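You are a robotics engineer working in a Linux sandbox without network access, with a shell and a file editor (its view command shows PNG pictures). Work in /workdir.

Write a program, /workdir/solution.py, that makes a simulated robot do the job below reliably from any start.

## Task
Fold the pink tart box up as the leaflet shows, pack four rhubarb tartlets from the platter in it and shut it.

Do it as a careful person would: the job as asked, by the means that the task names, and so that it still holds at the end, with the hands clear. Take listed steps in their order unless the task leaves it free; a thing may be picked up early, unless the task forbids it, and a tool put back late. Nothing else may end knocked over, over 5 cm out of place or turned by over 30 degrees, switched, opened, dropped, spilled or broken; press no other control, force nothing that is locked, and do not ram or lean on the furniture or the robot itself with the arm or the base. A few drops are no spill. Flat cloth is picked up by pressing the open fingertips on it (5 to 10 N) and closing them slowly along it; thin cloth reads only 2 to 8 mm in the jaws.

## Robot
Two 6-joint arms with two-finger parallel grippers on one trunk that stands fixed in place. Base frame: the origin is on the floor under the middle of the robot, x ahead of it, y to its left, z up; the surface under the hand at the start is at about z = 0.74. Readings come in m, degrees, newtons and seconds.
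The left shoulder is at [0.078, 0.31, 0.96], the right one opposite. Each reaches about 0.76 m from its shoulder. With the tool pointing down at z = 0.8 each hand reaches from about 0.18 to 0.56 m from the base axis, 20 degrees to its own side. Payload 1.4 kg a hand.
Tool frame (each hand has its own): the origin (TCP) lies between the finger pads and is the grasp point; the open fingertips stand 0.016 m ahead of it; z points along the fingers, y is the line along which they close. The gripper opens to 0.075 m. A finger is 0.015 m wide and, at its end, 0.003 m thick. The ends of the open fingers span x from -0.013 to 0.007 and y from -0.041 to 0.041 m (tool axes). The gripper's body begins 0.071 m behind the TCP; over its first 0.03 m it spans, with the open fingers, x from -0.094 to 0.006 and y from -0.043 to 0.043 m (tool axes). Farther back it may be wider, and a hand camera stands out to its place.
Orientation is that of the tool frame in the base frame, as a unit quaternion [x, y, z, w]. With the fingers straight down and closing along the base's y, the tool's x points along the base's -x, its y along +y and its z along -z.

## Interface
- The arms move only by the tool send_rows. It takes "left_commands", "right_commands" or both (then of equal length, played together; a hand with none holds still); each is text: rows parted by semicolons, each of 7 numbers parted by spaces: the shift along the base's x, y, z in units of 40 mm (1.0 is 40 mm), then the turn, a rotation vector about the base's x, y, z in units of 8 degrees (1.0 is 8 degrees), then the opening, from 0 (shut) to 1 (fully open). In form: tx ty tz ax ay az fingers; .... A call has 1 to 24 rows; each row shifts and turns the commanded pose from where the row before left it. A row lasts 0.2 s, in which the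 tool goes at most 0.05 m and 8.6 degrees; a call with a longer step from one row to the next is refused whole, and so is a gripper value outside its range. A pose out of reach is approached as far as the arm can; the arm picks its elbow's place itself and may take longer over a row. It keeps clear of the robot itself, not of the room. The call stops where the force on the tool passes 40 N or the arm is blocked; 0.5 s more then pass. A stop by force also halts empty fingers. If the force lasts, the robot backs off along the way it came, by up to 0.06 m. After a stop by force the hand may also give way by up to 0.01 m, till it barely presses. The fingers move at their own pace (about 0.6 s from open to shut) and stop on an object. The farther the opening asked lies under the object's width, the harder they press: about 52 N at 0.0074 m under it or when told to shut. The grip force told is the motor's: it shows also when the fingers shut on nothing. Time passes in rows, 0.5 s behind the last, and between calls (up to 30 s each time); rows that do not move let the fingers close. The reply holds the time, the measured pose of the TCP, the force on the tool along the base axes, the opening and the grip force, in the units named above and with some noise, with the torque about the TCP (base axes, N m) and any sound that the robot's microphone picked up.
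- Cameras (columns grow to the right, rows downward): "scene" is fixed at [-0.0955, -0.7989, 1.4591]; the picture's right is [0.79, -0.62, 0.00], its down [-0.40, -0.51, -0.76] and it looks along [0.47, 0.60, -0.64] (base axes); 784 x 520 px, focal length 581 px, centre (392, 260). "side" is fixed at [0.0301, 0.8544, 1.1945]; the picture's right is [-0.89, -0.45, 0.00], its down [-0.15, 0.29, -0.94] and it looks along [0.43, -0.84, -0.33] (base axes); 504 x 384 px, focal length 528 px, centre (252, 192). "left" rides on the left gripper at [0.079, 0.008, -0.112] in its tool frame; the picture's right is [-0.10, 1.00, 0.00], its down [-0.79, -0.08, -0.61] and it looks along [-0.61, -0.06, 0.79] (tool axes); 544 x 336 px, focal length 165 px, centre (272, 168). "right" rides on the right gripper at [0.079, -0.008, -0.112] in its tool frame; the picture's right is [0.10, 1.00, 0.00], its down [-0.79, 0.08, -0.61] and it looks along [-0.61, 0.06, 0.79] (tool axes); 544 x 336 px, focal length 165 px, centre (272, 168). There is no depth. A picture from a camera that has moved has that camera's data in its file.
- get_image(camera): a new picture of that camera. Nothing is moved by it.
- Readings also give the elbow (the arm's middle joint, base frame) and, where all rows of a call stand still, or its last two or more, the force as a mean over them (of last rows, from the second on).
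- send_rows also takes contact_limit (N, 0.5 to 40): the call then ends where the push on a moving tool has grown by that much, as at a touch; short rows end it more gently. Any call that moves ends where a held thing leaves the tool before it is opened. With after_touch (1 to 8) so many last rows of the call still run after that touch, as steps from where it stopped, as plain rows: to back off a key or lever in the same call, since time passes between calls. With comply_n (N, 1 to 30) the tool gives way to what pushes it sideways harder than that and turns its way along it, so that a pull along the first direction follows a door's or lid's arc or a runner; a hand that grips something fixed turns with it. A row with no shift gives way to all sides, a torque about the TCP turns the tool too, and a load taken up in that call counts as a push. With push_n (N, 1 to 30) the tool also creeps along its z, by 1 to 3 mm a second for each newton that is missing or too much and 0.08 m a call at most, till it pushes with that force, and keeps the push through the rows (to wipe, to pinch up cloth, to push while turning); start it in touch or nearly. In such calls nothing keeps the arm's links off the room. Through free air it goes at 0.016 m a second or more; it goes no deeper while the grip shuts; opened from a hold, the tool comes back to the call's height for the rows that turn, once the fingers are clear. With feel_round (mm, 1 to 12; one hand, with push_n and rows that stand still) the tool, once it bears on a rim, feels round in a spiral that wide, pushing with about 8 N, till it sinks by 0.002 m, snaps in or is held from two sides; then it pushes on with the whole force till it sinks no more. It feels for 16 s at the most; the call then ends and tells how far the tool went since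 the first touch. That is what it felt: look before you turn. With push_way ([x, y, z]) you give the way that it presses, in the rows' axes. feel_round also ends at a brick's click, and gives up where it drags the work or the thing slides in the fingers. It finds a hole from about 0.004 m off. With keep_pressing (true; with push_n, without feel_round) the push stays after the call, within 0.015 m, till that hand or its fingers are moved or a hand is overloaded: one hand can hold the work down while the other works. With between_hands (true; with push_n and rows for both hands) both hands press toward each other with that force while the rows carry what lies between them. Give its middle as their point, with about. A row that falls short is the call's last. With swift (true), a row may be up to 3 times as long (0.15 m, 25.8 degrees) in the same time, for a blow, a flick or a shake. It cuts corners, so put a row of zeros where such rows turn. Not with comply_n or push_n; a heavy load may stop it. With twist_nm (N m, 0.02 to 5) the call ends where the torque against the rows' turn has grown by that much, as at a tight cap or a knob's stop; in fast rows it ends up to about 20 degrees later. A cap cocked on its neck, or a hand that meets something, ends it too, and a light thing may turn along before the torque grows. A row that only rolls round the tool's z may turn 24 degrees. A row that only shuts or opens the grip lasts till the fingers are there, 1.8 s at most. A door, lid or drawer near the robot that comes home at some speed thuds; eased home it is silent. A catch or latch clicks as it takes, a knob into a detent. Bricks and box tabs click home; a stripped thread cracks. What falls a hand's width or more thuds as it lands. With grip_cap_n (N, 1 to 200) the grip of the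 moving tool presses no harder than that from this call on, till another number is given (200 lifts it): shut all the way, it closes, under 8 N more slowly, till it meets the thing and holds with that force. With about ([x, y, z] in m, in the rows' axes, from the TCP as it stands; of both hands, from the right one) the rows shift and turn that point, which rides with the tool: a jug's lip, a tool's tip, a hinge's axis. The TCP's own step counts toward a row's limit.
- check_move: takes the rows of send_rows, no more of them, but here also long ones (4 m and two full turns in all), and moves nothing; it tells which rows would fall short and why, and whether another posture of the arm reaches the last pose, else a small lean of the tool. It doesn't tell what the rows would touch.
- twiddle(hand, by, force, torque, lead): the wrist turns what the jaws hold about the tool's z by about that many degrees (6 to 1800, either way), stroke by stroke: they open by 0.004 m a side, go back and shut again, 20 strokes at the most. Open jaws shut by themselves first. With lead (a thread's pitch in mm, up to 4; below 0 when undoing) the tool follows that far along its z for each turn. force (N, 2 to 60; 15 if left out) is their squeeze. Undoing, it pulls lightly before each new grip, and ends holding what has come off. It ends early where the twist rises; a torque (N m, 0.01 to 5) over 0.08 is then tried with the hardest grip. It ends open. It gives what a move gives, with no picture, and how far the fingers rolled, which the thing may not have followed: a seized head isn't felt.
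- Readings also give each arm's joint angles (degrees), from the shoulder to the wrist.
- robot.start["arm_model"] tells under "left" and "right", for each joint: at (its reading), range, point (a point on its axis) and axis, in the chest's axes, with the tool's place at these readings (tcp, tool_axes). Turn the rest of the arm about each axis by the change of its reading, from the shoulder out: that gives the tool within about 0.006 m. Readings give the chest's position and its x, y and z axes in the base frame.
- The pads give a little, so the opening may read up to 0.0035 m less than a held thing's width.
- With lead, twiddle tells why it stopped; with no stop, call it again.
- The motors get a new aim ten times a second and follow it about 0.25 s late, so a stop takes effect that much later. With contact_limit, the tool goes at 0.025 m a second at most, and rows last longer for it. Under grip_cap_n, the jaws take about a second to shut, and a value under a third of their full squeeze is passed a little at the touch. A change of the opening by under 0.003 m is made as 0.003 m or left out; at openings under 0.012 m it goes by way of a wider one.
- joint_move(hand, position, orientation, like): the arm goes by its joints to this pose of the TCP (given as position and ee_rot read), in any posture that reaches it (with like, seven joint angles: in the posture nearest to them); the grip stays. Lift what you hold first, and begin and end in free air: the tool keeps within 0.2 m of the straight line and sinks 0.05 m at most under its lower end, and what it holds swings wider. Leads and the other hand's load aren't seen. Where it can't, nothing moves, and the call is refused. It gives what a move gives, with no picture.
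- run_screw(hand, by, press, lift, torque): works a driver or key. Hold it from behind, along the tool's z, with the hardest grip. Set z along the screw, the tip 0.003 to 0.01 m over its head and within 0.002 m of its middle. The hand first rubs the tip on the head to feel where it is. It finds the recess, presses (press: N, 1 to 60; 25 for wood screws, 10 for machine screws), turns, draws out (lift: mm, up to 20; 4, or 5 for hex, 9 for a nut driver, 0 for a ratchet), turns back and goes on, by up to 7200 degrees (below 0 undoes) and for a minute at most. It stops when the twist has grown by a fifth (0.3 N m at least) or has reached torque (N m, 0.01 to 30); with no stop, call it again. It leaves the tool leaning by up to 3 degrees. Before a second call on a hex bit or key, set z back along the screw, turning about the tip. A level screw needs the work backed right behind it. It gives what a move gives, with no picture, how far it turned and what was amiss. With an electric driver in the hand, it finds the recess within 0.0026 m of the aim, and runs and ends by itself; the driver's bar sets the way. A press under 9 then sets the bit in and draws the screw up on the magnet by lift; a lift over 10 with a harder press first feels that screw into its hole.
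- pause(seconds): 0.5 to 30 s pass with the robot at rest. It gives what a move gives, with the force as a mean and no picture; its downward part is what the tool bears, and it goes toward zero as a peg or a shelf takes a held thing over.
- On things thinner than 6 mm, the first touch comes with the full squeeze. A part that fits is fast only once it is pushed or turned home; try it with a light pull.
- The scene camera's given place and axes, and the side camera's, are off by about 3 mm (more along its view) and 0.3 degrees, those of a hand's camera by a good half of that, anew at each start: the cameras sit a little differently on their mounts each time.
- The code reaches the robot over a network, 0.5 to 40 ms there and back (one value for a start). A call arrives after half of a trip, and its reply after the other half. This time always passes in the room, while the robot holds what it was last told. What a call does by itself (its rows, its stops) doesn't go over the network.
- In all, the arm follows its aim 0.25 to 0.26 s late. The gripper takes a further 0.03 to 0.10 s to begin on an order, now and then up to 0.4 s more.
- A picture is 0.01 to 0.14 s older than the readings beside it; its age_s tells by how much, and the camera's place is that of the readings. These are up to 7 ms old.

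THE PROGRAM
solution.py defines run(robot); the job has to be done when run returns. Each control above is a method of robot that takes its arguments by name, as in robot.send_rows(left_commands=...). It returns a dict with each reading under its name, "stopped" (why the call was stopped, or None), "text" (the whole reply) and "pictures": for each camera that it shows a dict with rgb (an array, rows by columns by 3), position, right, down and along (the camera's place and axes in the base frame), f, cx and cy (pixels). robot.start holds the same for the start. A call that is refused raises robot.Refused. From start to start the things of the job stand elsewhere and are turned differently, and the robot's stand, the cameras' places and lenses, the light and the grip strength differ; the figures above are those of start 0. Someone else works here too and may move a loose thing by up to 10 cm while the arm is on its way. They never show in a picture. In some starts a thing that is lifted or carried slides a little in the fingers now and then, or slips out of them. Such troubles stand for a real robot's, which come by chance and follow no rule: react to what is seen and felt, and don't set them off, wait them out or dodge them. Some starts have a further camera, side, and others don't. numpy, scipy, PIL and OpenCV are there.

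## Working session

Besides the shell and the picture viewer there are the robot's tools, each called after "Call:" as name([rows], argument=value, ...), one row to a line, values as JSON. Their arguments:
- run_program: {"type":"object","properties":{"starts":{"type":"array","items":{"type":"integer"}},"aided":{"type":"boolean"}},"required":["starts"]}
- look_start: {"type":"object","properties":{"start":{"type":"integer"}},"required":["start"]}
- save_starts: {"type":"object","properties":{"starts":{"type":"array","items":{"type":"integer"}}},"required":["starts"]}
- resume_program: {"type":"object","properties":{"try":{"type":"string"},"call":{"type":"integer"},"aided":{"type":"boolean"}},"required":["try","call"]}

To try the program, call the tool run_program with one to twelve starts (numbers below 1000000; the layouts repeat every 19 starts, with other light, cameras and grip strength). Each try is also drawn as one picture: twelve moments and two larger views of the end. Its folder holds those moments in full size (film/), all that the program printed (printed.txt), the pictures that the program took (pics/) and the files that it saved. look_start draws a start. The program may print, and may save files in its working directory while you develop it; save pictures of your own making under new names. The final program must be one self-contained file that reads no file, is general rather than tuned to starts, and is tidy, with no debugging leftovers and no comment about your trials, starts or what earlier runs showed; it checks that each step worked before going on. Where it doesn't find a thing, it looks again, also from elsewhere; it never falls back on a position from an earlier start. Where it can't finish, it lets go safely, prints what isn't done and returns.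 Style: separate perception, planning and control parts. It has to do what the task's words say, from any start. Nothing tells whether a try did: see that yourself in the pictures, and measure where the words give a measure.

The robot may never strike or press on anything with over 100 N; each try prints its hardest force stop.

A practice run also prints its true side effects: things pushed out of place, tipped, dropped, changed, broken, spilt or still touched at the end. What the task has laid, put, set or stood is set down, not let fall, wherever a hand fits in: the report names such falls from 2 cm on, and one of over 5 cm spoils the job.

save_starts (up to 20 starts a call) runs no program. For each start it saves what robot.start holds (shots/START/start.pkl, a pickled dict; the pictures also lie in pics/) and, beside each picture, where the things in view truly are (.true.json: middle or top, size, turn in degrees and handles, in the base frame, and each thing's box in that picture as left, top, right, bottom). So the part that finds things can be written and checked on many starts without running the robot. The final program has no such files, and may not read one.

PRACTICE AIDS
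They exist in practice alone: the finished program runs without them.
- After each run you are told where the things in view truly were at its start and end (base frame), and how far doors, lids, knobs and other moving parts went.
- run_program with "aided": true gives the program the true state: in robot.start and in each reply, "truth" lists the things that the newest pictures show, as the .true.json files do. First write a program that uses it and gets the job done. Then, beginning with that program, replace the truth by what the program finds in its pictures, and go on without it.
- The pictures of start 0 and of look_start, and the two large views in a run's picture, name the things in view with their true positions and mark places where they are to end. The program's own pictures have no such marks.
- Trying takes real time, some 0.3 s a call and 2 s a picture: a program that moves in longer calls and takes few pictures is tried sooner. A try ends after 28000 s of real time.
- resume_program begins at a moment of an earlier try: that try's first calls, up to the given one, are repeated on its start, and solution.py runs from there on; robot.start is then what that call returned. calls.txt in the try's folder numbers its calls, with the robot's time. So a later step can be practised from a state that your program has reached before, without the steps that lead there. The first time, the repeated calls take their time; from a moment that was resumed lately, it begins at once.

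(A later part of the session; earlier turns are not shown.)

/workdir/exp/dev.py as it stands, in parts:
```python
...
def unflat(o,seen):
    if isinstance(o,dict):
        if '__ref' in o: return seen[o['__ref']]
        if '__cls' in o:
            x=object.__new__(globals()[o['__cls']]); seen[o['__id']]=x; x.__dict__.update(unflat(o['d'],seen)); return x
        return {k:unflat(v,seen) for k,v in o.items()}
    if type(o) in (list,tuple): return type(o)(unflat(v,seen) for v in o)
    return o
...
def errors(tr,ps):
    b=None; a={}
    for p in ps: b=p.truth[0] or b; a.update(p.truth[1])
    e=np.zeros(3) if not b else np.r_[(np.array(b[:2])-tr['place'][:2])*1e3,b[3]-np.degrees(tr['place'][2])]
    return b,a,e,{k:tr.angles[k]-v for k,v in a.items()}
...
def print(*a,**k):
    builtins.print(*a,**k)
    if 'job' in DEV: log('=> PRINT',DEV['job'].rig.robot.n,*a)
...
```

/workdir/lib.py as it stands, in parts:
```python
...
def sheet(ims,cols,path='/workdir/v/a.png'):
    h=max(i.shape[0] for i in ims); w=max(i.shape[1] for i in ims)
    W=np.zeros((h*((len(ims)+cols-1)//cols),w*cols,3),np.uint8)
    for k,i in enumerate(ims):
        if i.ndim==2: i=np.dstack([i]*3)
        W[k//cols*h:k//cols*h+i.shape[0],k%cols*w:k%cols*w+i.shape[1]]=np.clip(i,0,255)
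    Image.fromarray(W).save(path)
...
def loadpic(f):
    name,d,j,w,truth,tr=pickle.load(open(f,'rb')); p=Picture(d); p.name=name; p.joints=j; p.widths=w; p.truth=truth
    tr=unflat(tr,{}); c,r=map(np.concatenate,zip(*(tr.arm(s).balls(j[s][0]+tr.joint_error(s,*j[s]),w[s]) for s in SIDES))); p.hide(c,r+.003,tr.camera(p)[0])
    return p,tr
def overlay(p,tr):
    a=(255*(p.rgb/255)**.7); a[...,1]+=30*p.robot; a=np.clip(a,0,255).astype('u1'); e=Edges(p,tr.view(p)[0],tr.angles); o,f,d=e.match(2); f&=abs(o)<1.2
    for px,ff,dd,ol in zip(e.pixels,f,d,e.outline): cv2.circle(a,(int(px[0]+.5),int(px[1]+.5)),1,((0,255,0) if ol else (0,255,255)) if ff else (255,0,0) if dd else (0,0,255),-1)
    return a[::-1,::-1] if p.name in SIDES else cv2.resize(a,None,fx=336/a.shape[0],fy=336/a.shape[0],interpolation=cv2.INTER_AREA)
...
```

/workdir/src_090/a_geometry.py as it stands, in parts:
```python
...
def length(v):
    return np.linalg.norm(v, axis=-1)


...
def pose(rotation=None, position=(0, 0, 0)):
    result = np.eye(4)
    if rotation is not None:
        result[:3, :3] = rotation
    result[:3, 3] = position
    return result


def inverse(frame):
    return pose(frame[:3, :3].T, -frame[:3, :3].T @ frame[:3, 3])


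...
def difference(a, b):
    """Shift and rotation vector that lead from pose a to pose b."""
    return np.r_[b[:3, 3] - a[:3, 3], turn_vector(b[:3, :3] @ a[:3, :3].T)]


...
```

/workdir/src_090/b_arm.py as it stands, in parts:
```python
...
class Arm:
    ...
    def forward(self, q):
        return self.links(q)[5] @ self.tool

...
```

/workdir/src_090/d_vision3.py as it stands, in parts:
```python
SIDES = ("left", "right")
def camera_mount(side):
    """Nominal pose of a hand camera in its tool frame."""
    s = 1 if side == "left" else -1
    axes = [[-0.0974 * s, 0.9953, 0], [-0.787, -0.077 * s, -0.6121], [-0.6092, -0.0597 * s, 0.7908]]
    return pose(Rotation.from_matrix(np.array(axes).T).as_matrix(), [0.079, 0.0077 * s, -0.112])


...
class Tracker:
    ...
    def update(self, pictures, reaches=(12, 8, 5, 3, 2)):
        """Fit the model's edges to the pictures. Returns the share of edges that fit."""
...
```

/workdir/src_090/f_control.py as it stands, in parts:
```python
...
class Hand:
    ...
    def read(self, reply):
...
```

```bash
cd /workdir && awk '/CK fold_back/,0' runs/090_start36/trace.txt | cut -c1-130 | grep -v travel
```

```text
=> CK fold_back 481 863
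484 LOOK ri 88 e-4,-1,-1  
== 491 pack pick r-0.1 322,-234,3
496 pack r 141,309,22 d-1,3,4 w74.8 F0,-1,2 g0 b-4,-1,-1 
498 pack r 140,307,18 d0,0,0 w74.8 F-3,-3,1 g0 b-4,-1,-1 
499 pack r 141,307,18 d0,-1,0 w49.3 F-3,-3,0 g2 b-4,-1,-1 
500 pack r 138,303,67 d-4,-2,-14 w46.0 F0,1,-2 g4 b-4,-1,-1 
501 pack r 38,-38,80 d-2,3,-1 w46.0 F2,1,-1 g4 b-4,-1,-1 
502 LOOK ri 79 e-3,0,0  
   T 503 rhub 358,-274,755 tilt 0
503 pack r 39,-40,11 d-1,1,-1 w45.9 F-1,1,6 g4 b-3,0,0 
504 pack r 39,-40,77 d0,1,-3 w65.0 F0,0,-3 g0 b-3,0,0 
=> 505 pack pick r-0.1 b-3,0,0
== 505 pack pick r-0.5 321,-235,2
508 pack r 110,229,18 d0,2,1 w75.0 F1,0,2 g0 b-3,0,0 
508 pack r 110,229,18 d0,0,0 w75.0 F1,0,2 g0 b-3,0,0 
509 pack r 108,227,13 d-2,-2,-5 w48.0 F-1,0,2 g12 b-3,0,0 
   ! 510 stopped row 7 (right hand): the held thing left the tool; the commanded pose is now the measured one
511 pack r 107,226,65 d-2,-1,-13 w21.5 F-4,-1,0 g0 b-3,0,0 
512 pack r -33,-36,80 d1,1,2 w0.0 F2,1,-1 g46 b-3,0,0 
=> 512 pack pick r-0.5 b-3,0,0
=> PRINT 512 packing tartlet 2: the tartlet is not in the jaws
513 withdraw l -17,642,222 d0,0,0 w74.8 F0,0,0 g0 b-3,0,0 
514 withdraw r -33,-36,80 d0,0,0 w0.0 F1,1,0 g45 b-3,0,0 
518 LOOK leriscsi 83 e-3,-3,-1  
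523 LOOK leriscsi 91 e-2,-3,-1  
525 LOOK ri 89 e-2,-2,-1  
== 533 pack pick r-0.5 320,-233,3
537 pack r 105,219,21 d1,1,5 w74.8 F-1,0,1 g0 b-2,-2,-1 
538 pack r 103,218,16 d0,0,0 w74.8 F0,1,0 g0 b-2,-2,-1 
539 pack r 101,216,12 d-1,-2,-4 w49.3 F-1,0,2 g2 b-2,-2,-1 
   T 540 rhub 408,-9,760 tilt 0
   ! 540 stopped row 7 (right hand): the held thing left the tool; the commanded pose is now the measured one
541 pack r 103,216,73 d0,-2,-5 w13.9 F0,1,-1 g0 b-2,-2,-1 
=> 541 pack pick r-0.5 b-2,-2,-1
=> PRINT 541 packing tartlet 2: the tartlet is not in the jaws
542 withdraw l -8,638,222 d0,0,0 w74.8 F-1,-1,0 g0 b-2,-2,-1 
543 withdraw r 103,216,73 d0,0,0 w0.0 F0,0,0 g14 b-2,-2,-1 
547 LOOK leriscsi 91 e-2,-3,-1  
552 LOOK leriscsi 91 e-2,-2,-1  
554 LOOK ri 88 e-3,-2,-1  
== 562 pack pick r-0.5 321,-233,3
566 pack r 98,221,17 d1,0,1 w75.0 F1,0,1 g0 b-3,-2,-1 
566 pack r 98,221,17 d0,0,0 w75.0 F1,0,1 g0 b-3,-2,-1 
567 pack r 96,219,13 d-2,-1,-4 w48.1 F2,0,4 g3 b-3,-2,-1 
568 pack r 96,219,71 d-1,-2,-7 w43.9 F2,0,-2 g5 b-3,-2,-1 
569 pack r -32,-37,80 d2,0,2 w43.9 F2,1,0 g6 b-3,-2,-1 
570 LOOK ri 57 e-5,-4,2 N89-4 F89+4 fr89+4 
   T 571 rhub 288,-269,755 tilt 0
571 pack r -36,-38,11 d-2,-1,2 w43.9 F0,0,6 g6 b-5,-4,2 
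572 pack r -33,-37,78 d2,0,0 w65.0 F0,-1,-1 g0 b-5,-4,2 
=> 573 pack pick r-0.5 b-5,-4,2
== 573 pack pick r-0.1 323,-231,0
576 pack r 37,337,18 d1,-1,-1 w74.8 F-1,0,1 g0 b-5,-4,2 
576 pack r 37,337,18 d0,0,0 w74.8 F-1,0,1 g0 b-5,-4,2 
577 pack r 36,336,15 d-1,-1,-3 w48.0 F0,0,2 g3 b-5,-4,2 
578 pack r 34,336,73 d-1,-2,-7 w44.7 F0,1,-2 g6 b-5,-4,2 
579 pack r 40,35,81 d0,-3,1 w44.7 F2,1,-2 g6 b-5,-4,2 
580 LOOK ri 73 e-3,-4,0 F89+4 N89-4 
   T 581 rhub 358,-197,755 tilt 0
581 pack r 39,37,11 d-1,-1,-1 w44.7 F0,0,5 g6 b-4,-4,0 
582 pack r 41,37,81 d2,-1,1 w64.8 F-1,0,-2 g0 b-4,-4,0 
=> 583 pack pick r-0.1 b-4,-4,0
== 583 pack pick r-0.5 321,-231,2
586 pack r 16,252,17 d0,-2,0 w74.8 F1,0,2 g0 b-4,-4,0 
586 pack r 16,252,17 d0,0,0 w74.8 F1,0,2 g0 b-4,-4,0 
587 pack r 16,252,14 d-1,0,-2 w49.3 F-1,-1,0 g2 b-4,-4,0 
588 pack r 15,252,73 d-1,-1,-5 w45.9 F1,0,-2 g4 b-4,-4,0 
589 pack r -34,32,79 d1,-1,1 w45.9 F2,0,0 g4 b-4,-4,0 
590 LOOK ri 65 e-7,-5,-1 F89+6 NW90+4 
   T 591 rhub 285,-202,755 tilt 0
591 pack r -37,31,9 d-2,-1,-1 w45.9 F0,0,5 g4 b-7,-5,-1 
592 pack r -34,32,79 d1,0,1 w65.0 F0,-1,-1 g0 b-7,-5,-1 
=> 593 pack pick r-0.5 b-7,-5,-1
595 LOOK ri 89 e-5,-4,-1 F89+6 FB92-4 bk37+4 
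=> CK pack 596 1063
== 596 hold stop l0.1 323,-231,3
599 LOOK le 87 e-1,0,-1  
600 hold l -44,97,28 d1,0,-5 w0.0 F-1,4,1 g45 b-1,-1,0 
== 600 shut_lid grip r0.2 319,-235,3
602 LOOK ri 64 e0,-1,0 NW90+4 
604 push_lid r -31,-27,89 d-5,4,0 w0.0 F-2,1,2 g14 b1,-2,0 lid=62 bk=90 
605 release l -44,160,74 d0,-2,1 w0.0 F1,-1,-2 g46 b1,-2,0 
== 605 tuck front l0.1 318,-235,3
607 LOOK le 66 e-6,0,0 flap62+4 NW90+5 
608 tuck l -26,76,85 d-1,-3,-3 w74.8 F3,-4,1 g0 b-7,0,0 lid=71 
609 let_go r -56,-62,148 d-1,0,1 w0.0 F1,1,-2 g14 b-7,0,0 
== 609 hold stop r0.1 325,-237,3
611 LOOK ri 68 e-3,-5,0 flap62+4 NW90+5 
612 hold r 1,-101,36 d1,-1,3 w0.0 F1,-2,0 g13 b-3,-5,0 
613 tuck l -22,80,93 d3,-1,-5 w74.8 F-3,5,0 g0 b-3,-5,0 
614 tuck l -24,72,94 d1,0,-3 w55.9 F3,-4,1 g0 b-3,-4,0 
615 tuck l -27,67,85 d-2,-1,-8 w49.9 F3,-3,1 g0 b-3,-4,0 flap=66 lid=74 
616 tuck l -27,61,85 d-2,-2,-6 w44.1 F2,-2,0 g0 b-3,-4,0 bk=87 flap=81 lid=76 
617 tuck l -27,58,82 d-2,-2,-5 w35.4 F2,-2,-1 g1 b-2,-5,0 flap=96 NB=89 FB=89 lid=78 
618 tuck l -28,60,68 d-3,-2,-7 w35.5 F1,2,2 g1 b-2,-6,0 flap=94 lid=83 
619 tuck l -28,60,62 d-3,-4,-2 w34.7 F-3,6,2 g0 b-2,-7,0 flap=92 lid=86 
620 tuck l -25,65,59 d0,-6,-4 w40.0 F-2,1,2 g0 b-2,-1,-1 flap=90 top=86 
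   T 621 rhub 353,-263,755 tilt 0
   T 621 rhub 283,-254,755 tilt 0
   T 621 rhub 357,-185,755 tilt 0
   T 621 rhub 284,-186,755 tilt 0
621 tuck l -23,71,57 d2,-9,-2 w54.8 F-2,3,2 g0 b-6,11,-5 lid=88 
622 tuck l -22,70,55 d3,-13,9 w60.0 F2,-3,14 g0 b-6,13,-5 
623 let_off l -22,68,57 d0,-2,3 w60.4 F-1,0,3 g0 b-6,13,-5 
624 let_off l -21,70,126 d1,0,-4 w60.4 F0,1,-2 g0 b-6,14,-5 
625 let_go r -32,-133,87 d0,-2,0 w0.0 F0,1,-2 g14 b-6,14,-5 
628 LOOK lescsi 81 e-2,-1,0 NW89+5 
=> 628 tuck front l0.1 b-2,-1,0 bk=87 flap=90 NB=89 lid=88
=> 628 shut_lid grip r0.2 b-2,-1,0
=> CK shut 628 1130
=> PRINT 628 DONE shut
```

```bash
cd /workdir && for s in 24 31 21 23; do echo "--- $s"; grep -B6 'PRINT.*squeeze was' runs/090_start$s/trace.txt | cut -c1-150 | grep -v '^=>'; done; echo '--- 27'; grep -B9 'PRINT.*push was' runs/090_start27/trace.txt | cut -c1-150| grep -v '^=>'; echo '--- 24 platter'; grep -B4 -A1 'T .* plat' runs/090_start24/trace.txt | cut -c1-120 | tail -14; echo; grep -h '! .*stopped' runs/090_start*/trace.txt | cut -c1-110
```

```text
--- 24
24 press r 109,1,7 d0,0,0 w75.1 F0,0,1 g0 b3,0,0 
25 press r 108,0,-2 d0,0,1 w75.1 F2,1,5 g0 b3,0,0 
26 press r 106,0,-4 d-2,0,-2 w74.7 F4,-3,24 g0 b3,0,0 
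   ! 27 stopped row 6 (right hand): the force on the tool passed its limit at 40 N (the readings are from after the stop); the commanded pose is now t
27 raise_pan r 108,1,-2 d0,0,0 w55.5 F2,0,6 g8 b2,1,0 FAIL
--- 31
66 press r 105,0,5 d0,0,0 w75.0 F-3,1,1 g0 b3,-4,0 
67 press r 104,0,0 d-4,0,3 w74.6 F-6,1,5 g0 b3,-4,0 
68 press r 99,-2,-5 d-5,-2,-5 w74.9 F1,0,23 g0 b3,-4,0 
   ! 69 stopped row 3 (right hand): the force on the tool passed its limit at 40 N (the readings are from after the stop); the commanded pose is now t
69 raise_pan r 103,-2,-1 d0,0,0 w63.4 F0,0,3 g2 b2,-3,0 FAIL
--- 21
22 press r 106,-1,8 d0,0,0 w75.0 F0,0,1 g0 b3,2,-1 
23 press r 106,-1,2 d-2,-1,5 w74.8 F-4,-1,4 g0 b3,2,-1 
24 press r 102,-2,-2 d-4,-1,-4 w74.8 F2,1,24 g0 b3,2,-1 
   ! 25 stopped row 4 (right hand): the force on the tool passed its limit at 40 N (the readings are from after the stop); the commanded pose is now t
25 raise_pan r 105,-1,1 d0,0,0 w57.6 F-1,1,2 g2 b2,2,-1 FAIL
--- 23
23 press r -107,0,7 d0,0,0 w75.0 F0,0,-1 g0 b-3,-6,0 
24 press r -105,2,2 d3,2,5 w74.8 F1,1,12 g0 b-3,-6,0 
25 press r -106,3,1 d-1,1,-1 w74.8 F0,0,23 g0 b-3,-6,0 
   ! 26 stopped row 2 (right hand): the force on the tool passed its limit at 40 N (the readings are from after the stop); the commanded pose is now t
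26 raise_pan r -106,2,2 d0,0,0 w67.0 F-1,2,4 g1 b-5,-6,0 FAIL
--- 27
== 352 raise_panel far wing r0.3 391,-207,20
353 travel r 99,-233,81 d5,0,7 w75.0 F-5,0,1 g0 b0,-1,0 
354 LOOK ri 69 e13,-6,1  
355 press r 95,-232,15 d2,1,5 w75.0 F3,-1,0 g0 b10,-10,1 
358 press r 94,-232,8 d0,0,0 w75.0 F3,0,0 g0 b10,-10,1 FW=0 
359 press r 97,-235,9 d4,-2,10 w74.9 F-5,1,3 g0 b11,-11,1 
   ! 360 stopped row 5 (right hand): the arm was blocked (hand on something outside); the commanded pose is now the measured one
360 press r 97,-234,8 d0,0,0 w74.8 F0,0,6 g0 b11,-11,1 FAIL
--
== 374 raise_panel far wing r0.3 391,-207,20
375 travel r 90,-231,80 d-5,2,7 w75.0 F-5,0,0 g0 b0,-2,0 
376 LOOK ri 72 e11,-3,0  
377 press r 98,-235,23 d4,-2,13 w75.0 F1,1,1 g0 b9,-6,0 
379 press r 95,-234,10 d0,0,0 w75.0 F-1,0,2 g0 b9,-6,0 
380 press r 95,-234,10 d1,-1,11 w74.9 F-2,2,5 g0 b9,-6,0 
   ! 381 stopped row 5 (right hand): the arm was blocked (hand on something outside); the commanded pose is now the measured one
381 press r 95,-233,10 d0,0,0 w74.8 F1,-1,5 g0 b9,-6,0 FAIL
--- 24 platter
7 travel r 8,-3,160 d-1,-3,0 w75.1 F2,0,1 g0 b5,-4,0 
10 travel r -4,-5,161 d3,0,1 w75.1 F2,1,1 g0 b4,-3,0 
12 travel r 86,-163,218 d-1,-4,-4 w75.1 F-3,1,-2 g0 b3,-3,0 
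13 travel l -33,40,154 d-1,0,2 w75.1 F-2,5,0 g0 b3,-3,0 
   T 15 plat 293,83,744 tilt 0
15 travel l -84,62,120 d-3,3,-5 w75.1 F3,-2,-1 g0 b2,-2,0 
--
103 let_go r -97,-4,94 d-1,-3,-2 w32.2 F1,0,-2 g0 b3,-2,0 N=78 
106 LOOK riscsi 89 e1,-2,0  
=> 106 crease near r0.0 b2,-1,0 N=78
== 106 raise_panel inner r0.1 383,-205,-36
   T 107 plat 294,108,744 tilt 0
107 travel r -24,168,74 d1,-1,3 w75.1 F-5,-2,-1 g0 b2,-1,0 

   ! 99 stopped row 19 (right hand): the force on the tool passed its limit at 40 N (the readings are from aft
   ! 273 stopped row 7 (left hand): the held thing left the tool; the commanded pose is now the measured one
   ! 25 stopped row 4 (right hand): the force on the tool passed its limit at 40 N (the readings are from afte
   ! 26 stopped row 2 (right hand): the force on the tool passed its limit at 40 N (the readings are from afte
   ! 416 stopped row 7 (left hand): the held thing left the tool; the commanded pose is now the measured one
   ! 481 stopped row 15 (right hand): the arm was blocked (hand on something outside); the commanded pose is n
   ! 27 stopped row 6 (right hand): the force on the tool passed its limit at 40 N (the readings are from afte
   ! 340 stopped row 2 (right hand): the force on the tool passed its limit at 40 N (the readings are from aft
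   ! 260 stopped row 7 (left hand): the held thing left the tool; the commanded pose is now the measured one
   ! 331 stopped row 15 (right hand): the arm was blocked (hand on something outside); the commanded pose is n
   ! 118 stopped row 2 (right hand): the force on the tool passed its limit at 47 N (the readings are from aft
   ! 294 stopped row 3 (left hand): the held thing left the tool; the commanded pose is now the measured one
   ! 360 stopped row 5 (right hand): the arm was blocked (hand on something outside); the commanded pose is no
   ! 381 stopped row 5 (right hand): the arm was blocked (hand on something outside); the commanded pose is no
   ! 403 stopped row 15 (right hand): the arm was blocked (hand on something outside); the commanded pose is n
   ! 223 stopped row 5 (left hand): the force on the tool passed its limit at 43 N (the readings are from afte
   ! 313 stopped row 7 (left hand): the held thing left the tool; the commanded pose is now the measured one
   ! 69 stopped row 3 (right hand): the force on the tool passed its limit at 40 N (the readings are from afte
   ! 71 stopped row 3 (right hand): the force on the tool passed its limit at 40 N (the readings are from afte
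   ! 510 stopped row 7 (right hand): the held thing left the tool; the commanded pose is now the measured one
   ! 540 stopped row 7 (right hand): the held thing left the tool; the commanded pose is now the measured one
```

```bash
cd /workdir && awk '/CK survey/,/^== 106/' runs/090_start24/trace.txt | grep -E '^==|^=>|   T|bend|move_box' | cut -c1-120; cat src/d_vision6.py
```

```text
=> CK survey 19 34
== 19 raise_panel far r0.0 290,-224,-31
=> 27 raise_panel far r0.0 b2,1,0
=> PRINT 27 folding the far panel: the squeeze was stopped
== 40 raise_panel far r0.1 283,-223,-32
=> 55 raise_panel far r0.1 b4,-1,0 F=31
== 55 crease far r0.3 262,-212,-33
61 bend r 60,11,15 d-5,0,-7 w2.6 F-1,-2,4 g12 b-6,-4,0 F=132 
   T 62 rhub 230,116,760 tilt 0
   T 62 rhub 270,32,760 tilt 0
64 bend r 89,16,22 d-1,5,-8 w2.2 F-2,0,0 g51 b3,1,0 F=83 
=> 68 crease far r0.3 b4,-2,0 F=77
== 68 move_box 262,-207,-34
   T 73 rhub 308,170,760 tilt 0
   T 73 rhub 357,90,760 tilt 0
   T 73 rhub 283,43,760 tilt 0
73 move_box r 167,82,29 d-7,-4,0 w2.2 F-4,0,2 g52 b77,74,-1 
=> 77 move_box b4,-1,0
== 77 raise_panel near r0.1 368,-192,-35
=> 92 raise_panel near r0.1 b3,0,0 N=31
== 92 crease near r0.0 384,-205,-36
98 bend r -63,-1,8 d5,-1,-11 w3.0 F-3,1,1 g9 b17,0,1 N=130 
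101 bend r -91,1,19 d-2,1,-8 w2.6 F3,1,-1 g10 b1,-1,0 tilt2 N=82 
=> 106 crease near r0.0 b2,-1,0 N=78
== 106 raise_panel inner r0.1 383,-205,-36
class Eyes:
    """Takes pictures and keeps the estimates of the box up to date."""
    GOOD, SURE = 0.55, 0.7  # shares of the box's edges that fit

    def __init__(self, rig):
        self.rig, self.tracker = rig, rig.tracker
        self.fixed = [name for name in ("scene", "side") if name in rig.robot.start["pictures"]]

    def pictures(self, names):
        return [self.rig.picture(name) for name in names]

    def views(self, pictures):
        return [(picture, self.tracker.camera(picture)[0]) for picture in pictures]

    def find_blank(self, pictures):
        """Find the flat blank with the fixed cameras, whose places are well known."""
        self.tracker.expect_box(find_blank(self.views(pictures)), 0.02)
        return self.tracker.update([p for p in pictures if p.name in self.fixed]) > self.GOOD

    def calibrate(self, picture):
        """A first fit for a hand's camera, which may look some degrees off its reading."""
        tracker, prior = self.tracker, self.tracker.belief
        wrist = tracker.at[picture.name, "zero"][3:]
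        guesses = np.radians(list(itertools.product(np.arange(-8, 8.1), (-3, -1.5, 0, 1.5, 3), (-4, 0, 4))))
        cameras = []
        for guess in guesses:
            tracker.state[wrist] = guess
            cameras.append(tracker.view(picture)[0])
        tracker.state[wrist] = guesses[cover(picture, cameras, tracker.angles).argmax()]
        if tracker.update([picture], (20, 14, 9, 6, 4, 3, 2)) > self.GOOD:
            return True
        tracker.belief = prior
        return False

    def fit(self, pictures):
        """Fit the box to pictures, trying all angles for the creases in doubt. Returns how well it fits."""
        tracker, prior = self.tracker, self.tracker.belief
        doubtful = [name for name in NAMES[1:] if tracker.crease_sigma(name) > 5]
        tracker.expect_creases({name: None for name in doubtful}, 6)
        share = tracker.update(pictures)
        angles, cameras = tracker.angles, [tracker.view(picture)[0] for picture in pictures]
        better = {}
        for name in doubtful:
            trials = [angles[name], *np.arange(-12, 125, 4.0)]
            support = [sum(Edges(picture, camera, {**angles, **better, name: degrees}).support()
                           for picture, camera in zip(pictures, cameras)) for degrees in trials]
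            if max(support) > support[0] + 8:
                better[name] = trials[np.argmax(support)]
        if better:
            tracker.belief = prior
            tracker.expect_creases({**{name: angles[name] for name in doubtful}, **better}, 3)
            share = tracker.update(pictures)
        return share

    def search(self, pictures):
        """Places round the last known one at which the box covers the pink best, best first."""
        def rated(centre, spacing, count):
            steps = np.arange(-count, count + 1) * spacing
            places = centre + np.array(list(itertools.product(steps, steps, 3.5 * steps[::2])))
            backs = np.array([inverse(placed(*place)) for place in places])
            return places, sum(cover(picture, backs @ frame, angles) for picture, frame in views)

        views, angles = self.views(pictures), self.tracker.angles
        places, scores = rated(self.tracker["place"], 0.03, 8)
        for _ in range(4):
            rough = places[scores.argmax()]
            scores[length((places - rough) * (1, 1, 0.14)) < 0.05] = -np.inf
            finer, fine_scores = rated(rough, 0.008, 4)
            yield finer[fine_scores.argmax()]

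    def look(self, *names):
        """See the box with some cameras, or else with all, wherever it and its lid have got to."""
        tracker = self.tracker
        tracker.loosen()
        prior, pictures = tracker.belief, self.pictures(names)
        if self.fit(pictures) > self.GOOD:
            return
        tracker.belief, results = prior, []
        pictures += self.pictures([name for name in (*SIDES, *self.fixed) if name not in names])
        for place in itertools.chain([None], self.search(pictures)):
            tracker.expect_box(place, 0.008)
            tracker.doubt("back", "lid")
            results.append((self.fit(pictures), tracker.belief))
            tracker.belief = prior
            if results[-1][0] > self.SURE:
                break
        share, best = max(results, key=lambda result: result[0])
        if share < self.GOOD:
            raise Stuck("the box is not seen clearly")
        tracker.belief = best

    def tartlets_near(self, name, near, span=0.15):
        """The tartlets that a new picture shows round a spot, nearest first."""
        found = find_tartlets(*self.views(self.pictures([name]))[0], near[2], near - span, near + span)
        return found[np.argsort(length(found - near))]

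    def tartlets(self, pictures):
        """The tartlets outside the box on which at least two pictures agree, the best seen first."""
        seen = np.array([tartlet for view in self.views(pictures) for tartlet in find_tartlets(*view, TABLE + PLATTER)
                         if not in_box(self.tracker.box, tartlet)])
        found = []
        while len(seen):
            same = length(seen[:, None] - seen) < 0.018
            group = same[same.sum(1).argmax()]
            if group.sum() < 2:
                break
            found.append(np.median(seen[group], 0))
            seen = seen[length(seen - found[-1]) > 0.045]
        return np.reshape(found, (-1, 3))
```

```bash
cd /workdir && cat lib.py; cat vp.py; awk '/^3[34][0-9] |^35[0-4]|^== 3[345]|^=> 3[345]/' runs/090_start27/trace.txt | cut -c1-120 | tail -16; sed -n 1,184p src/d_vision3.py
```

```text
import glob,pickle,sys,json
from PIL import Image
for _f in sorted(glob.glob('/workdir/src/*.py')): exec(compile(open(_f).read(),_f,'exec'))
np.set_printoptions(precision=4,suppress=True,linewidth=190)
def sheet(ims,cols,path='/workdir/v/a.png'):
    h=max(i.shape[0] for i in ims); w=max(i.shape[1] for i in ims)
    W=np.zeros((h*((len(ims)+cols-1)//cols),w*cols,3),np.uint8)
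    for k,i in enumerate(ims):
        if i.ndim==2: i=np.dstack([i]*3)
        W[k//cols*h:k//cols*h+i.shape[0],k%cols*w:k%cols*w+i.shape[1]]=np.clip(i,0,255)
    Image.fromarray(W).save(path)
def fitcam(p,cam,angles={},reaches=(24,16,10,6,4,3,2,2)):
    c0=cam.copy()
    for reach in reaches:
        e=Edges(p,cam,angles)
        if len(e.pixels)<5: return cam,None,None,None
        r,ok=e.match(reach); J=e.slopes()[0]
        d=np.zeros(6)
        for it in range(4):
            w=ok/(1+((r-J@d)/(reach/(2 if it==0 else 5)))**2)
            Hh=(J.T*w)@J+np.diag([1/.02**2]*3+[1/.1**2]*3)*reach
            d=np.linalg.solve(Hh,(J.T*w)@r)
        cam=inverse(pose(turn(d[3:]),d[:3]))@cam
    return cam,e,(r-J@d,ok),Hh
def draw(p,cam,angles={},sc=2,col=(0,255,0)):
    im=cv2.resize(p.rgb,None,fx=sc,fy=sc,interpolation=cv2.INTER_CUBIC)
    e=Edges(p,cam,angles)
    for px,o in zip(e.pixels,e.outline): cv2.circle(im,tuple(np.round((px+.5)*sc-.5).astype(int)),1,col if o else (0,0,255),-1)
    return im
def boxpose(x,y,a): return pose(turn(Z*a),[x,y,TABLE+CARD/2])
exec(open('/workdir/exp/dev.py').read())
def loadpic(f):
    name,d,j,w,truth,tr=pickle.load(open(f,'rb')); p=Picture(d); p.name=name; p.joints=j; p.widths=w; p.truth=truth
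    tr=unflat(tr,{}); c,r=map(np.concatenate,zip(*(tr.arm(s).balls(j[s][0]+tr.joint_error(s,*j[s]),w[s]) for s in SIDES))); p.hide(c,r+.003,tr.camera(p)[0])
    return p,tr
def overlay(p,tr):
    a=(255*(p.rgb/255)**.7); a[...,1]+=30*p.robot; a=np.clip(a,0,255).astype('u1'); e=Edges(p,tr.view(p)[0],tr.angles); o,f,d=e.match(2); f&=abs(o)<1.2
    for px,ff,dd,ol in zip(e.pixels,f,d,e.outline): cv2.circle(a,(int(px[0]+.5),int(px[1]+.5)),1,((0,255,0) if ol else (0,255,255)) if ff else (255,0,0) if dd else (0,0,255),-1)
    return a[::-1,::-1] if p.name in SIDES else cv2.resize(a,None,fx=336/a.shape[0],fy=336/a.shape[0],interpolation=cv2.INTER_AREA)
def toolpose(tr,p,side):
    q,d=p.joints[side]; return tr.tool(side,q,d)[0]
class _Rb:
    class Refused(Exception): pass
def job_for(S):
    _Rb.start=st=pickle.load(open(f'/workdir/shots/{S}/start.pkl','rb')); job=Job(_Rb); rig,eyes,tr=job.rig,job.eyes,job.tracker
    T={tuple(t['centre'][:2]) for f in glob.glob(f'/workdir/shots/{S}/pics/*.true.json') for t in json.load(open(f))['things'] if t['name']=='rhubarb tartlet'}
    ps=[rig.picture(n,st['pictures'][n]) for n in ('left','right','scene')]
    eyes.find_blank(ps); [eyes.calibrate(p) for p in ps[:2]]
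    job.table.platter=np.array(list(T)); job.table.survey(eyes.views(list(map(rig.masked,ps))),tr['place']); return job
def fmap(fn,yaws,xs=np.arange(.26,.49,.02),ys=np.arange(-.03,-.37,-.03)):
    print('      '+' '.join(f'{w:<{len(xs)}}' for w in yaws))
    for y in ys: print(f'{y:.2f} '+' '.join(''.join(fn(x,y,np.radians(w)) for x in xs) for w in yaws))
ZERO={n:0. for n in NAMES}
A_EARS={**ZERO,'near':79,'far':79,'top':5,'inner':62,**{n:92 for n in NAMES if 'ear' in n}}
import sys,glob,re
from PIL import Image
d=sorted(glob.glob(f'/workdir/runs/{int(sys.argv[1].split("_")[0]):03d}_start'+(sys.argv[1].split("_")[1] if '_' in sys.argv[1] else '*')))[0]
fs=sorted(glob.glob(d+'/p0*.pk'))
if len(sys.argv)>2:
    want=set()
    for a in sys.argv[2:]:
        a=a.split('-'); want|=set(range(int(a[0]),int(a[-1])+1))
    fs=[f for f in fs if int(re.search(r'p(\d+)_',f.split('/')[-1]).group(1)) in want]
import pickle,numpy as np,cv2
ims=[]
for f in fs:
    name,dd=pickle.load(open(f,'rb'))[:2]; im=dd['rgb']
    if name in('left','right'): im=im[::-1,::-1]
    im=(255*(im/255)**0.75).astype('u1')
    sc=min(600/im.shape[1],380/im.shape[0]); im=cv2.resize(im,None,fx=sc,fy=sc,interpolation=cv2.INTER_CUBIC)
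    cv2.putText(im,f.split('/')[-1][1:-3],(5,18),0,.6,(255,255,0),2); ims.append(im)
cols=3 if len(ims)!=4 else 2; cols=min(cols,len(ims)); W=np.zeros((380*((len(ims)+cols-1)//cols),600*cols,3),'u1')
for k,i in enumerate(ims): W[k//cols*380:k//cols*380+i.shape[0],k%cols*600:k%cols*600+i.shape[1]]=i
Image.fromarray(W).save('/workdir/v/a.png')
338 raise_pan r -92,-236,73 d2,-2,0 w74.8 F0,0,-1 g0 b-5,-4,3 NW=31 
341 LOOK riscsi 95 e1,0,0  
=> 341 raise_panel near wing r0.1 b0,-1,0 NW=31
== 341 crease near wing r0.0 386,-210,19
342 travel r -93,-230,69 d3,-1,1 w74.8 F-2,1,-1 g0 b0,-1,0 
343 LOOK ri 89 e0,-1,1  
344 clasp r -99,-226,3 d1,2,2 w74.8 F0,1,4 g0 b0,-1,1 
345 clasp r -76,-227,20 d6,1,-2 w2.4 F-3,2,1 g28 b5,-1,1 tilt5 NW=82 FW=2 
346 bend r -74,-229,12 d6,-1,-4 w2.4 F-4,1,2 g29 b6,-1,0 tilt3 NW=94 
348 bend r -87,-226,8 d-3,2,-8 w2.4 F2,-1,0 g28 b-3,-1,-1 tilt2 NW=81 
349 let_go r -90,-231,84 d2,-1,-1 w32.3 F1,1,-2 g0 b1,-3,1 NW=53 
352 LOOK riscsi 94 e0,-1,0  
=> 352 crease near wing r0.0 b0,-1,0 NW=53
== 352 raise_panel far wing r0.3 391,-207,20
353 travel r 99,-233,81 d5,0,7 w75.0 F-5,0,1 g0 b0,-1,0 
354 LOOK ri 69 e13,-6,1  
SIDES = ("left", "right")


def camera_mount(side):
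    """Nominal pose of a hand camera in its tool frame."""
    s = 1 if side == "left" else -1
    axes = [[-0.0974 * s, 0.9953, 0], [-0.787, -0.077 * s, -0.6121], [-0.6092, -0.0597 * s, 0.7908]]
    return pose(Rotation.from_matrix(np.array(axes).T).as_matrix(), [0.079, 0.0077 * s, -0.112])


def twist_map(axes, centre):
    """Twists about the origin for shifts along, and turns about, `axes` at `centre`."""
    return np.block([[axes, np.cross(centre, axes.T).T], [np.zeros((3, 3)), axes]])


class Tracker:
    """A Kalman filter over the box (place, creases) and the errors of arms and cameras."""
    PASSING = np.radians([0.1, 0.1, 0.1, 0.15, 0.15, 0.15])
    RESTING = np.array([0.0003, 0.002, 0.002])

    def __init__(self, arms):
        self.arms = arms
        rad = np.radians
        blocks = {"place": (0, [0.1, 0.1, 0.5]), "rest": (0, self.RESTING),
                  "creases": (0, np.full(len(NAMES), 1e-3))}
        for side in SIDES:
            blocks[side, "foot"] = 0, [0.02, 0.006, 0.008, *rad([0.7, 0.9, 0.2])]
            blocks[side, "zero"] = 0, rad([0.5, 0.9, 0.9, 3.5, 1.5, 2.5])
            blocks[side, "play"] = -rad([0.17, 0.11, 0.05, 0.1, 0.09, 0.02]), rad([0.04] * 6)
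            blocks[side, "sag"] = rad([0, 0.06, 0.04, 0.5, 0.7, 0]), rad([0.03] * 3 + [0.25] * 3)
            blocks[side, "passing"] = 0, self.PASSING
            blocks[side, "mount"] = 0, [0.0013] * 3 + [0.0025] * 3
        for camera in ("scene", "side"):
            blocks[camera, "mount"] = 0, [0.003, 0.003, 0.006] + [0.005] * 3
        self.at, mean, spread = {}, [], []
        for key, (value, sigma) in blocks.items():
            self.at[key] = np.arange(len(mean), len(mean) + len(sigma))
            mean += list(np.broadcast_to(value, len(sigma)))
            spread += list(sigma)
        self.state, self.covariance = np.array(mean, float), np.diag(np.square(spread))
        for side in SIDES:
            self.bound_tool_error(side)

    def bound_tool_error(self, side):
        """Whatever the joints' errors, the tool is read to within a centimetre or so."""
        tool, slope = self.tool(side, np.radians([0, 25, 100, 55, 90, 0]), np.zeros(6))
        slope = (twist_map(np.eye(3), -tool[:3, 3]) @ slope)[:3]
        cross = self.covariance @ slope.T
        self.covariance -= cross @ np.linalg.solve(slope @ cross + 0.008 ** 2 * np.eye(3), cross.T)

    def __getitem__(self, key):
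        return self.state[self.at[key]]

    @property
    def belief(self):
        return self.state.copy(), self.covariance.copy()

    @belief.setter
    def belief(self, value):
        self.state, self.covariance = (part.copy() for part in value)

    @property
    def box(self):
        (x, y, yaw), (z, roll, pitch) = self["place"], self["rest"]
        return pose(turn([roll, pitch, 0]) @ turn(Z * yaw), [x, y, TABLE + CARD / 2 + z])

    @property
    def angles(self):
        return dict(zip(NAMES, np.degrees(self["creases"])))

    def reset(self, index, value, sigma):
        self.state[index] = value
        self.covariance[index, :] = self.covariance[:, index] = 0
        self.covariance[index, index] = np.square(sigma)

    def expect_box(self, place=None, shift=0.003):
        """The box may have moved by about `shift`, from where it was or from `place`."""
        index = self.at["place"]
        if place is not None:
            self.state[index] = place
        self.covariance[index, index] += np.square([shift, shift, 8 * shift])
        self.reset(self.at["rest"], 0, self.RESTING)

    def expect_crease(self, name, degrees=None, sigma=10):
        degrees = self.angles[name] if degrees is None else degrees
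        self.reset(self.at["creases"][NAMES.index(name)], np.radians(degrees), np.radians(sigma))

    def expect_creases(self, angles, sigma):
        for name, degrees in angles.items():
            self.expect_crease(name, degrees, sigma)

    def doubt(self, *names):
        """These creases are being worked on and may end at any angle."""
        self.expect_creases({name: None for name in names}, 40)

    def loosen(self):
        """Handling shifts the box and bends its creases a little."""
        self.expect_box(shift=0.004)
        for name, degrees in self.angles.items():
            if name != "floor" and self.crease_sigma(name) < 5:
                self.expect_crease(name, degrees, 3 if abs(degrees) > 10 else 1)

    def crease_sigma(self, name):
        index = self.at["creases"][NAMES.index(name)]
        return np.degrees(np.sqrt(self.covariance[index, index]))

    def arm_moved(self, side, change):
        """What a picture told about an arm's passing error fades as the arm moves."""
        index = self.at[side, "passing"]
        keep = np.exp(-np.abs(change).max() / np.radians(25))
        self.state[index] *= keep
        self.covariance[index, :] *= keep
        self.covariance[:, index] *= keep
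        self.covariance[index, index] += (1 - keep ** 2) * self.PASSING ** 2

    def joint_error(self, side, q, direction):
        """True joint angles less the motors' readings."""
        return (self[side, "zero"] + self[side, "passing"] + self[side, "play"] * direction
                + self[side, "sag"] * self.arms[side].weight_torques(q))

    def arm(self, side):
        """An arm as it truly stands."""
        foot, arm = self[side, "foot"], self.arms[side]
        centre = arm.points[0]
        motion = pose(turn(foot[3:]), centre + foot[:3]) @ pose(None, -centre)
        return arm.displaced(motion, self[side, "zero"])

    def tool(self, side, q, direction):
        """A tool's true pose for motor readings, and its twist for each entry of the state."""
        arm, slope = self.arm(side), np.zeros((6, len(self.state)))
        tool, jac = arm.jacobian(q + self.joint_error(side, q, direction))
        jac = twist_map(np.eye(3), tool[:3, 3]) @ jac
        slope[:, self.at[side, "foot"]] = twist_map(np.eye(3), arm.points[0])
        slope[:, self.at[side, "zero"]] = slope[:, self.at[side, "passing"]] = jac
        slope[:, self.at[side, "play"]] = jac * direction
        slope[:, self.at[side, "sag"]] = jac * arm.weight_torques(q)
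        return tool, slope

    def camera(self, picture):
        """A picture's true camera pose, and its twist for each entry of the state."""
        name, frame, slope = picture.name, picture.frame, np.zeros((6, len(self.state)))
        if name in SIDES:
            tool, slope = self.tool(name, *picture.joints[name])
            frame = tool @ camera_mount(name)
        mount = self[name, "mount"]
        frame = frame @ pose(turn(mount[3:]), mount[:3])
        slope[:, self.at[name, "mount"]] = twist_map(frame[:3, :3], frame[:3, 3])
        return frame, slope

    def view(self, picture):
        """The camera in the box frame, and the box's apparent twist for each entry."""
        frame, slope = self.camera(picture)
        box = self.box
        own = twist_map(np.eye(3), box[:3, 3])
        slope = -slope
        slope[:, self.at["place"]], slope[:, self.at["rest"]] = own[:, [0, 1, 5]], own[:, 2:5]
        back = inverse(box)
        return back @ frame, twist_map(back[:3, :3], back[:3, 3]) @ slope

    def update(self, pictures, reaches=(12, 8, 5, 3, 2)):
        """Fit the model's edges to the pictures. Returns the share of edges that fit."""
        prior, information = self.state.copy(), np.linalg.inv(self.covariance)
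        for reach in reaches:
            parts = []
            for picture in pictures:
                camera, slope = self.view(picture)
                edges = Edges(picture, camera, self.angles)
                twist, creases = edges.slopes()
                slope = twist @ slope
                slope[:, self.at["creases"]] = creases
                parts.append((slope, *edges.match(reach)))
            slope, offset, found, due = map(np.concatenate, zip(*parts))
            step = np.zeros(len(prior))
            for scale in (2, 3, 4, 4):
                weight = found / (1 + ((offset - slope @ step) * scale / reach) ** 2) / (0.7 * reach)
                normal = information + (slope.T * weight) @ slope
                step = np.linalg.solve(
                    normal, (slope.T * weight) @ offset + information @ (prior - self.state))
            self.state = self.state + step
        self.covariance = np.linalg.inv(normal)
        found &= np.abs(offset - slope @ step) < 1.2
        return found.sum() / ((found | due).sum() + 10)
```

```bash
cd /workdir && cat > t57.py <<'E'
exec(open('lib.py').read())
ims=[]
for n in sys.argv[2:]:
    f=glob.glob(f'runs/{sys.argv[1]}/p{int(n):04d}_*.pk')[0]
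    p,tr=loadpic(f); ims.append(overlay(p,tr)); s0=tr.state.copy(); sg=np.sqrt(np.diag(tr.covariance))
    q=tr.update([p]); ims.append(overlay(p,tr)); print(n,q,errors(tr,[p])[2], np.degrees(p.joints[p.name][0]).round() if p.name in SIDES else '')
    for k,i in tr.at.items():
        z=(tr.state-s0)[i]/sg[i]
        if abs(z).max()>1.5: print('  ',k,z.round(1))
sheet([cv2.resize(i,None,fx=1.5,fy=1.5) for i in ims],2)
E
python3 t57.py 090_start27 354; awk '/^=> PRINT 381/,/^=> 4[01]. raise/' runs/090_start27/trace.txt | cut -c1-140 | head -30
```

```text
354 0.6869565217391305 [13.18   -5.9848  0.5768] [ -5.  64.  40.  72. 115.  61.]
   place [-2.8  1.1 -0.2]
=> PRINT 381 folding the far wing panel: the push was stopped
382 withdraw r 95,-234,10 d0,-1,0 w75.0 F0,2,3 g0 b9,-6,0 
383 let_go r 86,-201,53 d-11,4,-20 w75.0 F0,-1,-2 g0 b9,-5,0 
384 withdraw l 113,606,222 d0,0,0 w32.1 F0,0,0 g0 b9,-5,0 
385 withdraw r 85,-201,54 d0,0,0 w75.0 F0,1,-1 g0 b9,-5,0 
389 LOOK leriscsi 94 e-1,0,0  
390 travel r 7,-10,155 d3,-2,-5 w75.0 F3,0,0 g0 b-1,0,0 
394 LOOK leriscsi 95 e-1,-1,0  
== 394 raise_panel far wing r0.1 392,-207,20
396 travel r 88,-204,71 d-6,5,-1 w75.0 F-3,0,0 g0 b-1,0,0 
397 LOOK ri 86 e-4,-1,0  
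398 press r 95,-207,12 d2,1,3 w75.0 F0,1,2 g0 b-4,1,0 
399 press r 93,-208,7 d0,0,0 w75.0 F0,1,2 g0 b-4,1,0 
400 press r 93,-209,2 d0,-1,4 w75.0 F-5,1,3 g0 b-5,0,0 
401 press r 85,-205,-4 d-9,5,-6 w74.9 F0,1,26 g0 b-4,1,0 
402 raise_pan r 92,-205,-3 d-1,4,-5 w43.4 F3,0,25 g12 b-2,0,0 FW=3 
   ! 403 stopped row 15 (right hand): the arm was blocked (hand on something outside); the commanded pose is now the measured one
403 raise_pan r 87,-204,14 d0,0,0 w41.2 F-2,-1,3 g0 b-6,4,-1 FW=15 FAIL
404 raise_pan r 98,-210,18 d4,-1,0 w52.9 F-7,2,13 g0 b0,-2,0 
405 clasp r 109,-212,4 d7,-2,1 w74.8 F-1,1,9 g0 b6,-2,-2 
406 clasp r 95,-212,29 d0,-2,-4 w6.2 F4,2,7 g29 b5,-2,-2 FW=65 
407 raise_pan r 107,-212,11 d-3,-3,-3 w16.1 F-4,0,3 g1 b-1,-1,-4 tilt3 FW=16 
408 raise_pan r 86,-206,48 d-9,3,-24 w75.0 F0,-1,-1 g0 b-2,1,-5 FW=22 
411 LOOK riscsi 91 e-1,-1,0  
=> 411 raise_panel far wing r0.1 b-1,-1,0 FW=22
```

View /workdir/v/a.png

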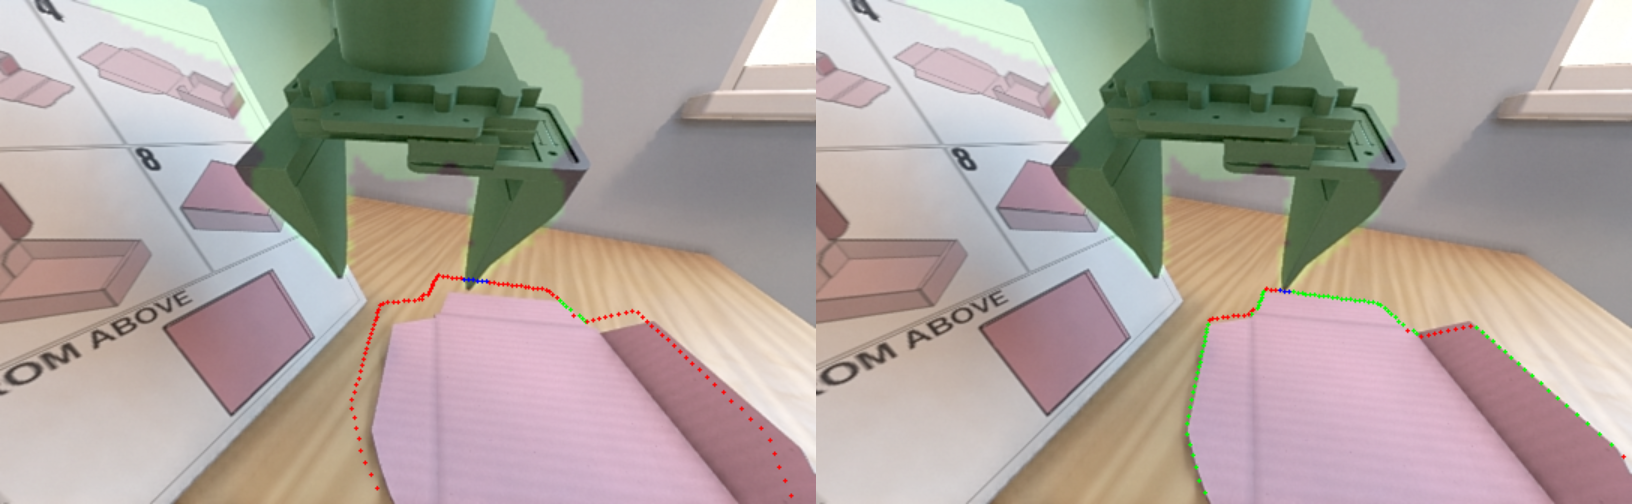

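```bash
cd /workdir && cat > t58.py <<'E'
exec(open('lib.py').read())
for d in sorted(glob.glob('runs/090_start*')):
    out=[];al=[]
    for f in sorted(glob.glob(d+'/p0*t.pk')):
        name,dd,j,w,truth,tr=pickle.load(open(f,'rb')); tr=unflat(tr,{})
        fr=pose(np.array([dd['right'],dd['down'],dd['along']]).T,dd['position'])
        e=difference(camera_mount(name),inverse(tr.arms[name].forward(j[name][0]))@fr); al.append((f[-14:-3],name,e))
    for s in SIDES:
        m=np.median([e for _,n,e in al if n==s],0)
        out+=[f"{f.split('p')[1][:6]}:{length((e-m)[:3])*1e3:.0f}mm,{np.degrees(length((e-m)[3:])):.1f}" for f,n,e in al if n==s and (length((e-m)[:3])>.002 or length((e-m)[3:])>.007)]
    print(d[-7:],len(al),out)
E
python3 t58.py; python3 vp.py 90_27 367 368 376 388; grep -E '^35[3-9]|^36[0-5]' runs/090_start27/calls.txt | cut -c1-100
```

```text
start20 94 ['0011_r:2mm,0.1', '0185_r:2mm,0.1']
start21 108 []
start23 143 ['0011_r:2mm,0.2', '0021_r:2mm,0.1', '0038_r:2mm,0.2', '0125_r:2mm,0.1', '0214_r:2mm,0.1', '0250_r:2mm,0.2', '0472_r:2mm,0.1', '0487_r:2mm,0.1', '0492_r:2mm,0.1', '0499_r:2mm,0.1', '0529_r:2mm,0.2', '0575_r:2mm,0.1', '0584_r:2mm,0.2', '0617_r:2mm,0.1', '0626_r:2mm,0.1', '0649_r:2mm,0.2', '0654_r:2mm,0.2']
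start24 108 ['0011_r:2mm,0.0']
start25 104 []
start27 119 []
start28 99 []
start29 39 ['0044_r:2mm,0.0']
start31 107 []
start36 119 []
353 656.9 s send_rows
354 656.9 s get_image
355 658.9 s send_rows
356 659.8 s send_rows
357 660.7 s send_rows
358 661.6 s send_rows
359 662.5 s send_rows
360 664.5 s send_rows
361 665.4 s send_rows
362 667.5 s send_rows
363 668.2 s joint_move
364 668.9 s joint_move
365 669.0 s get_image
```

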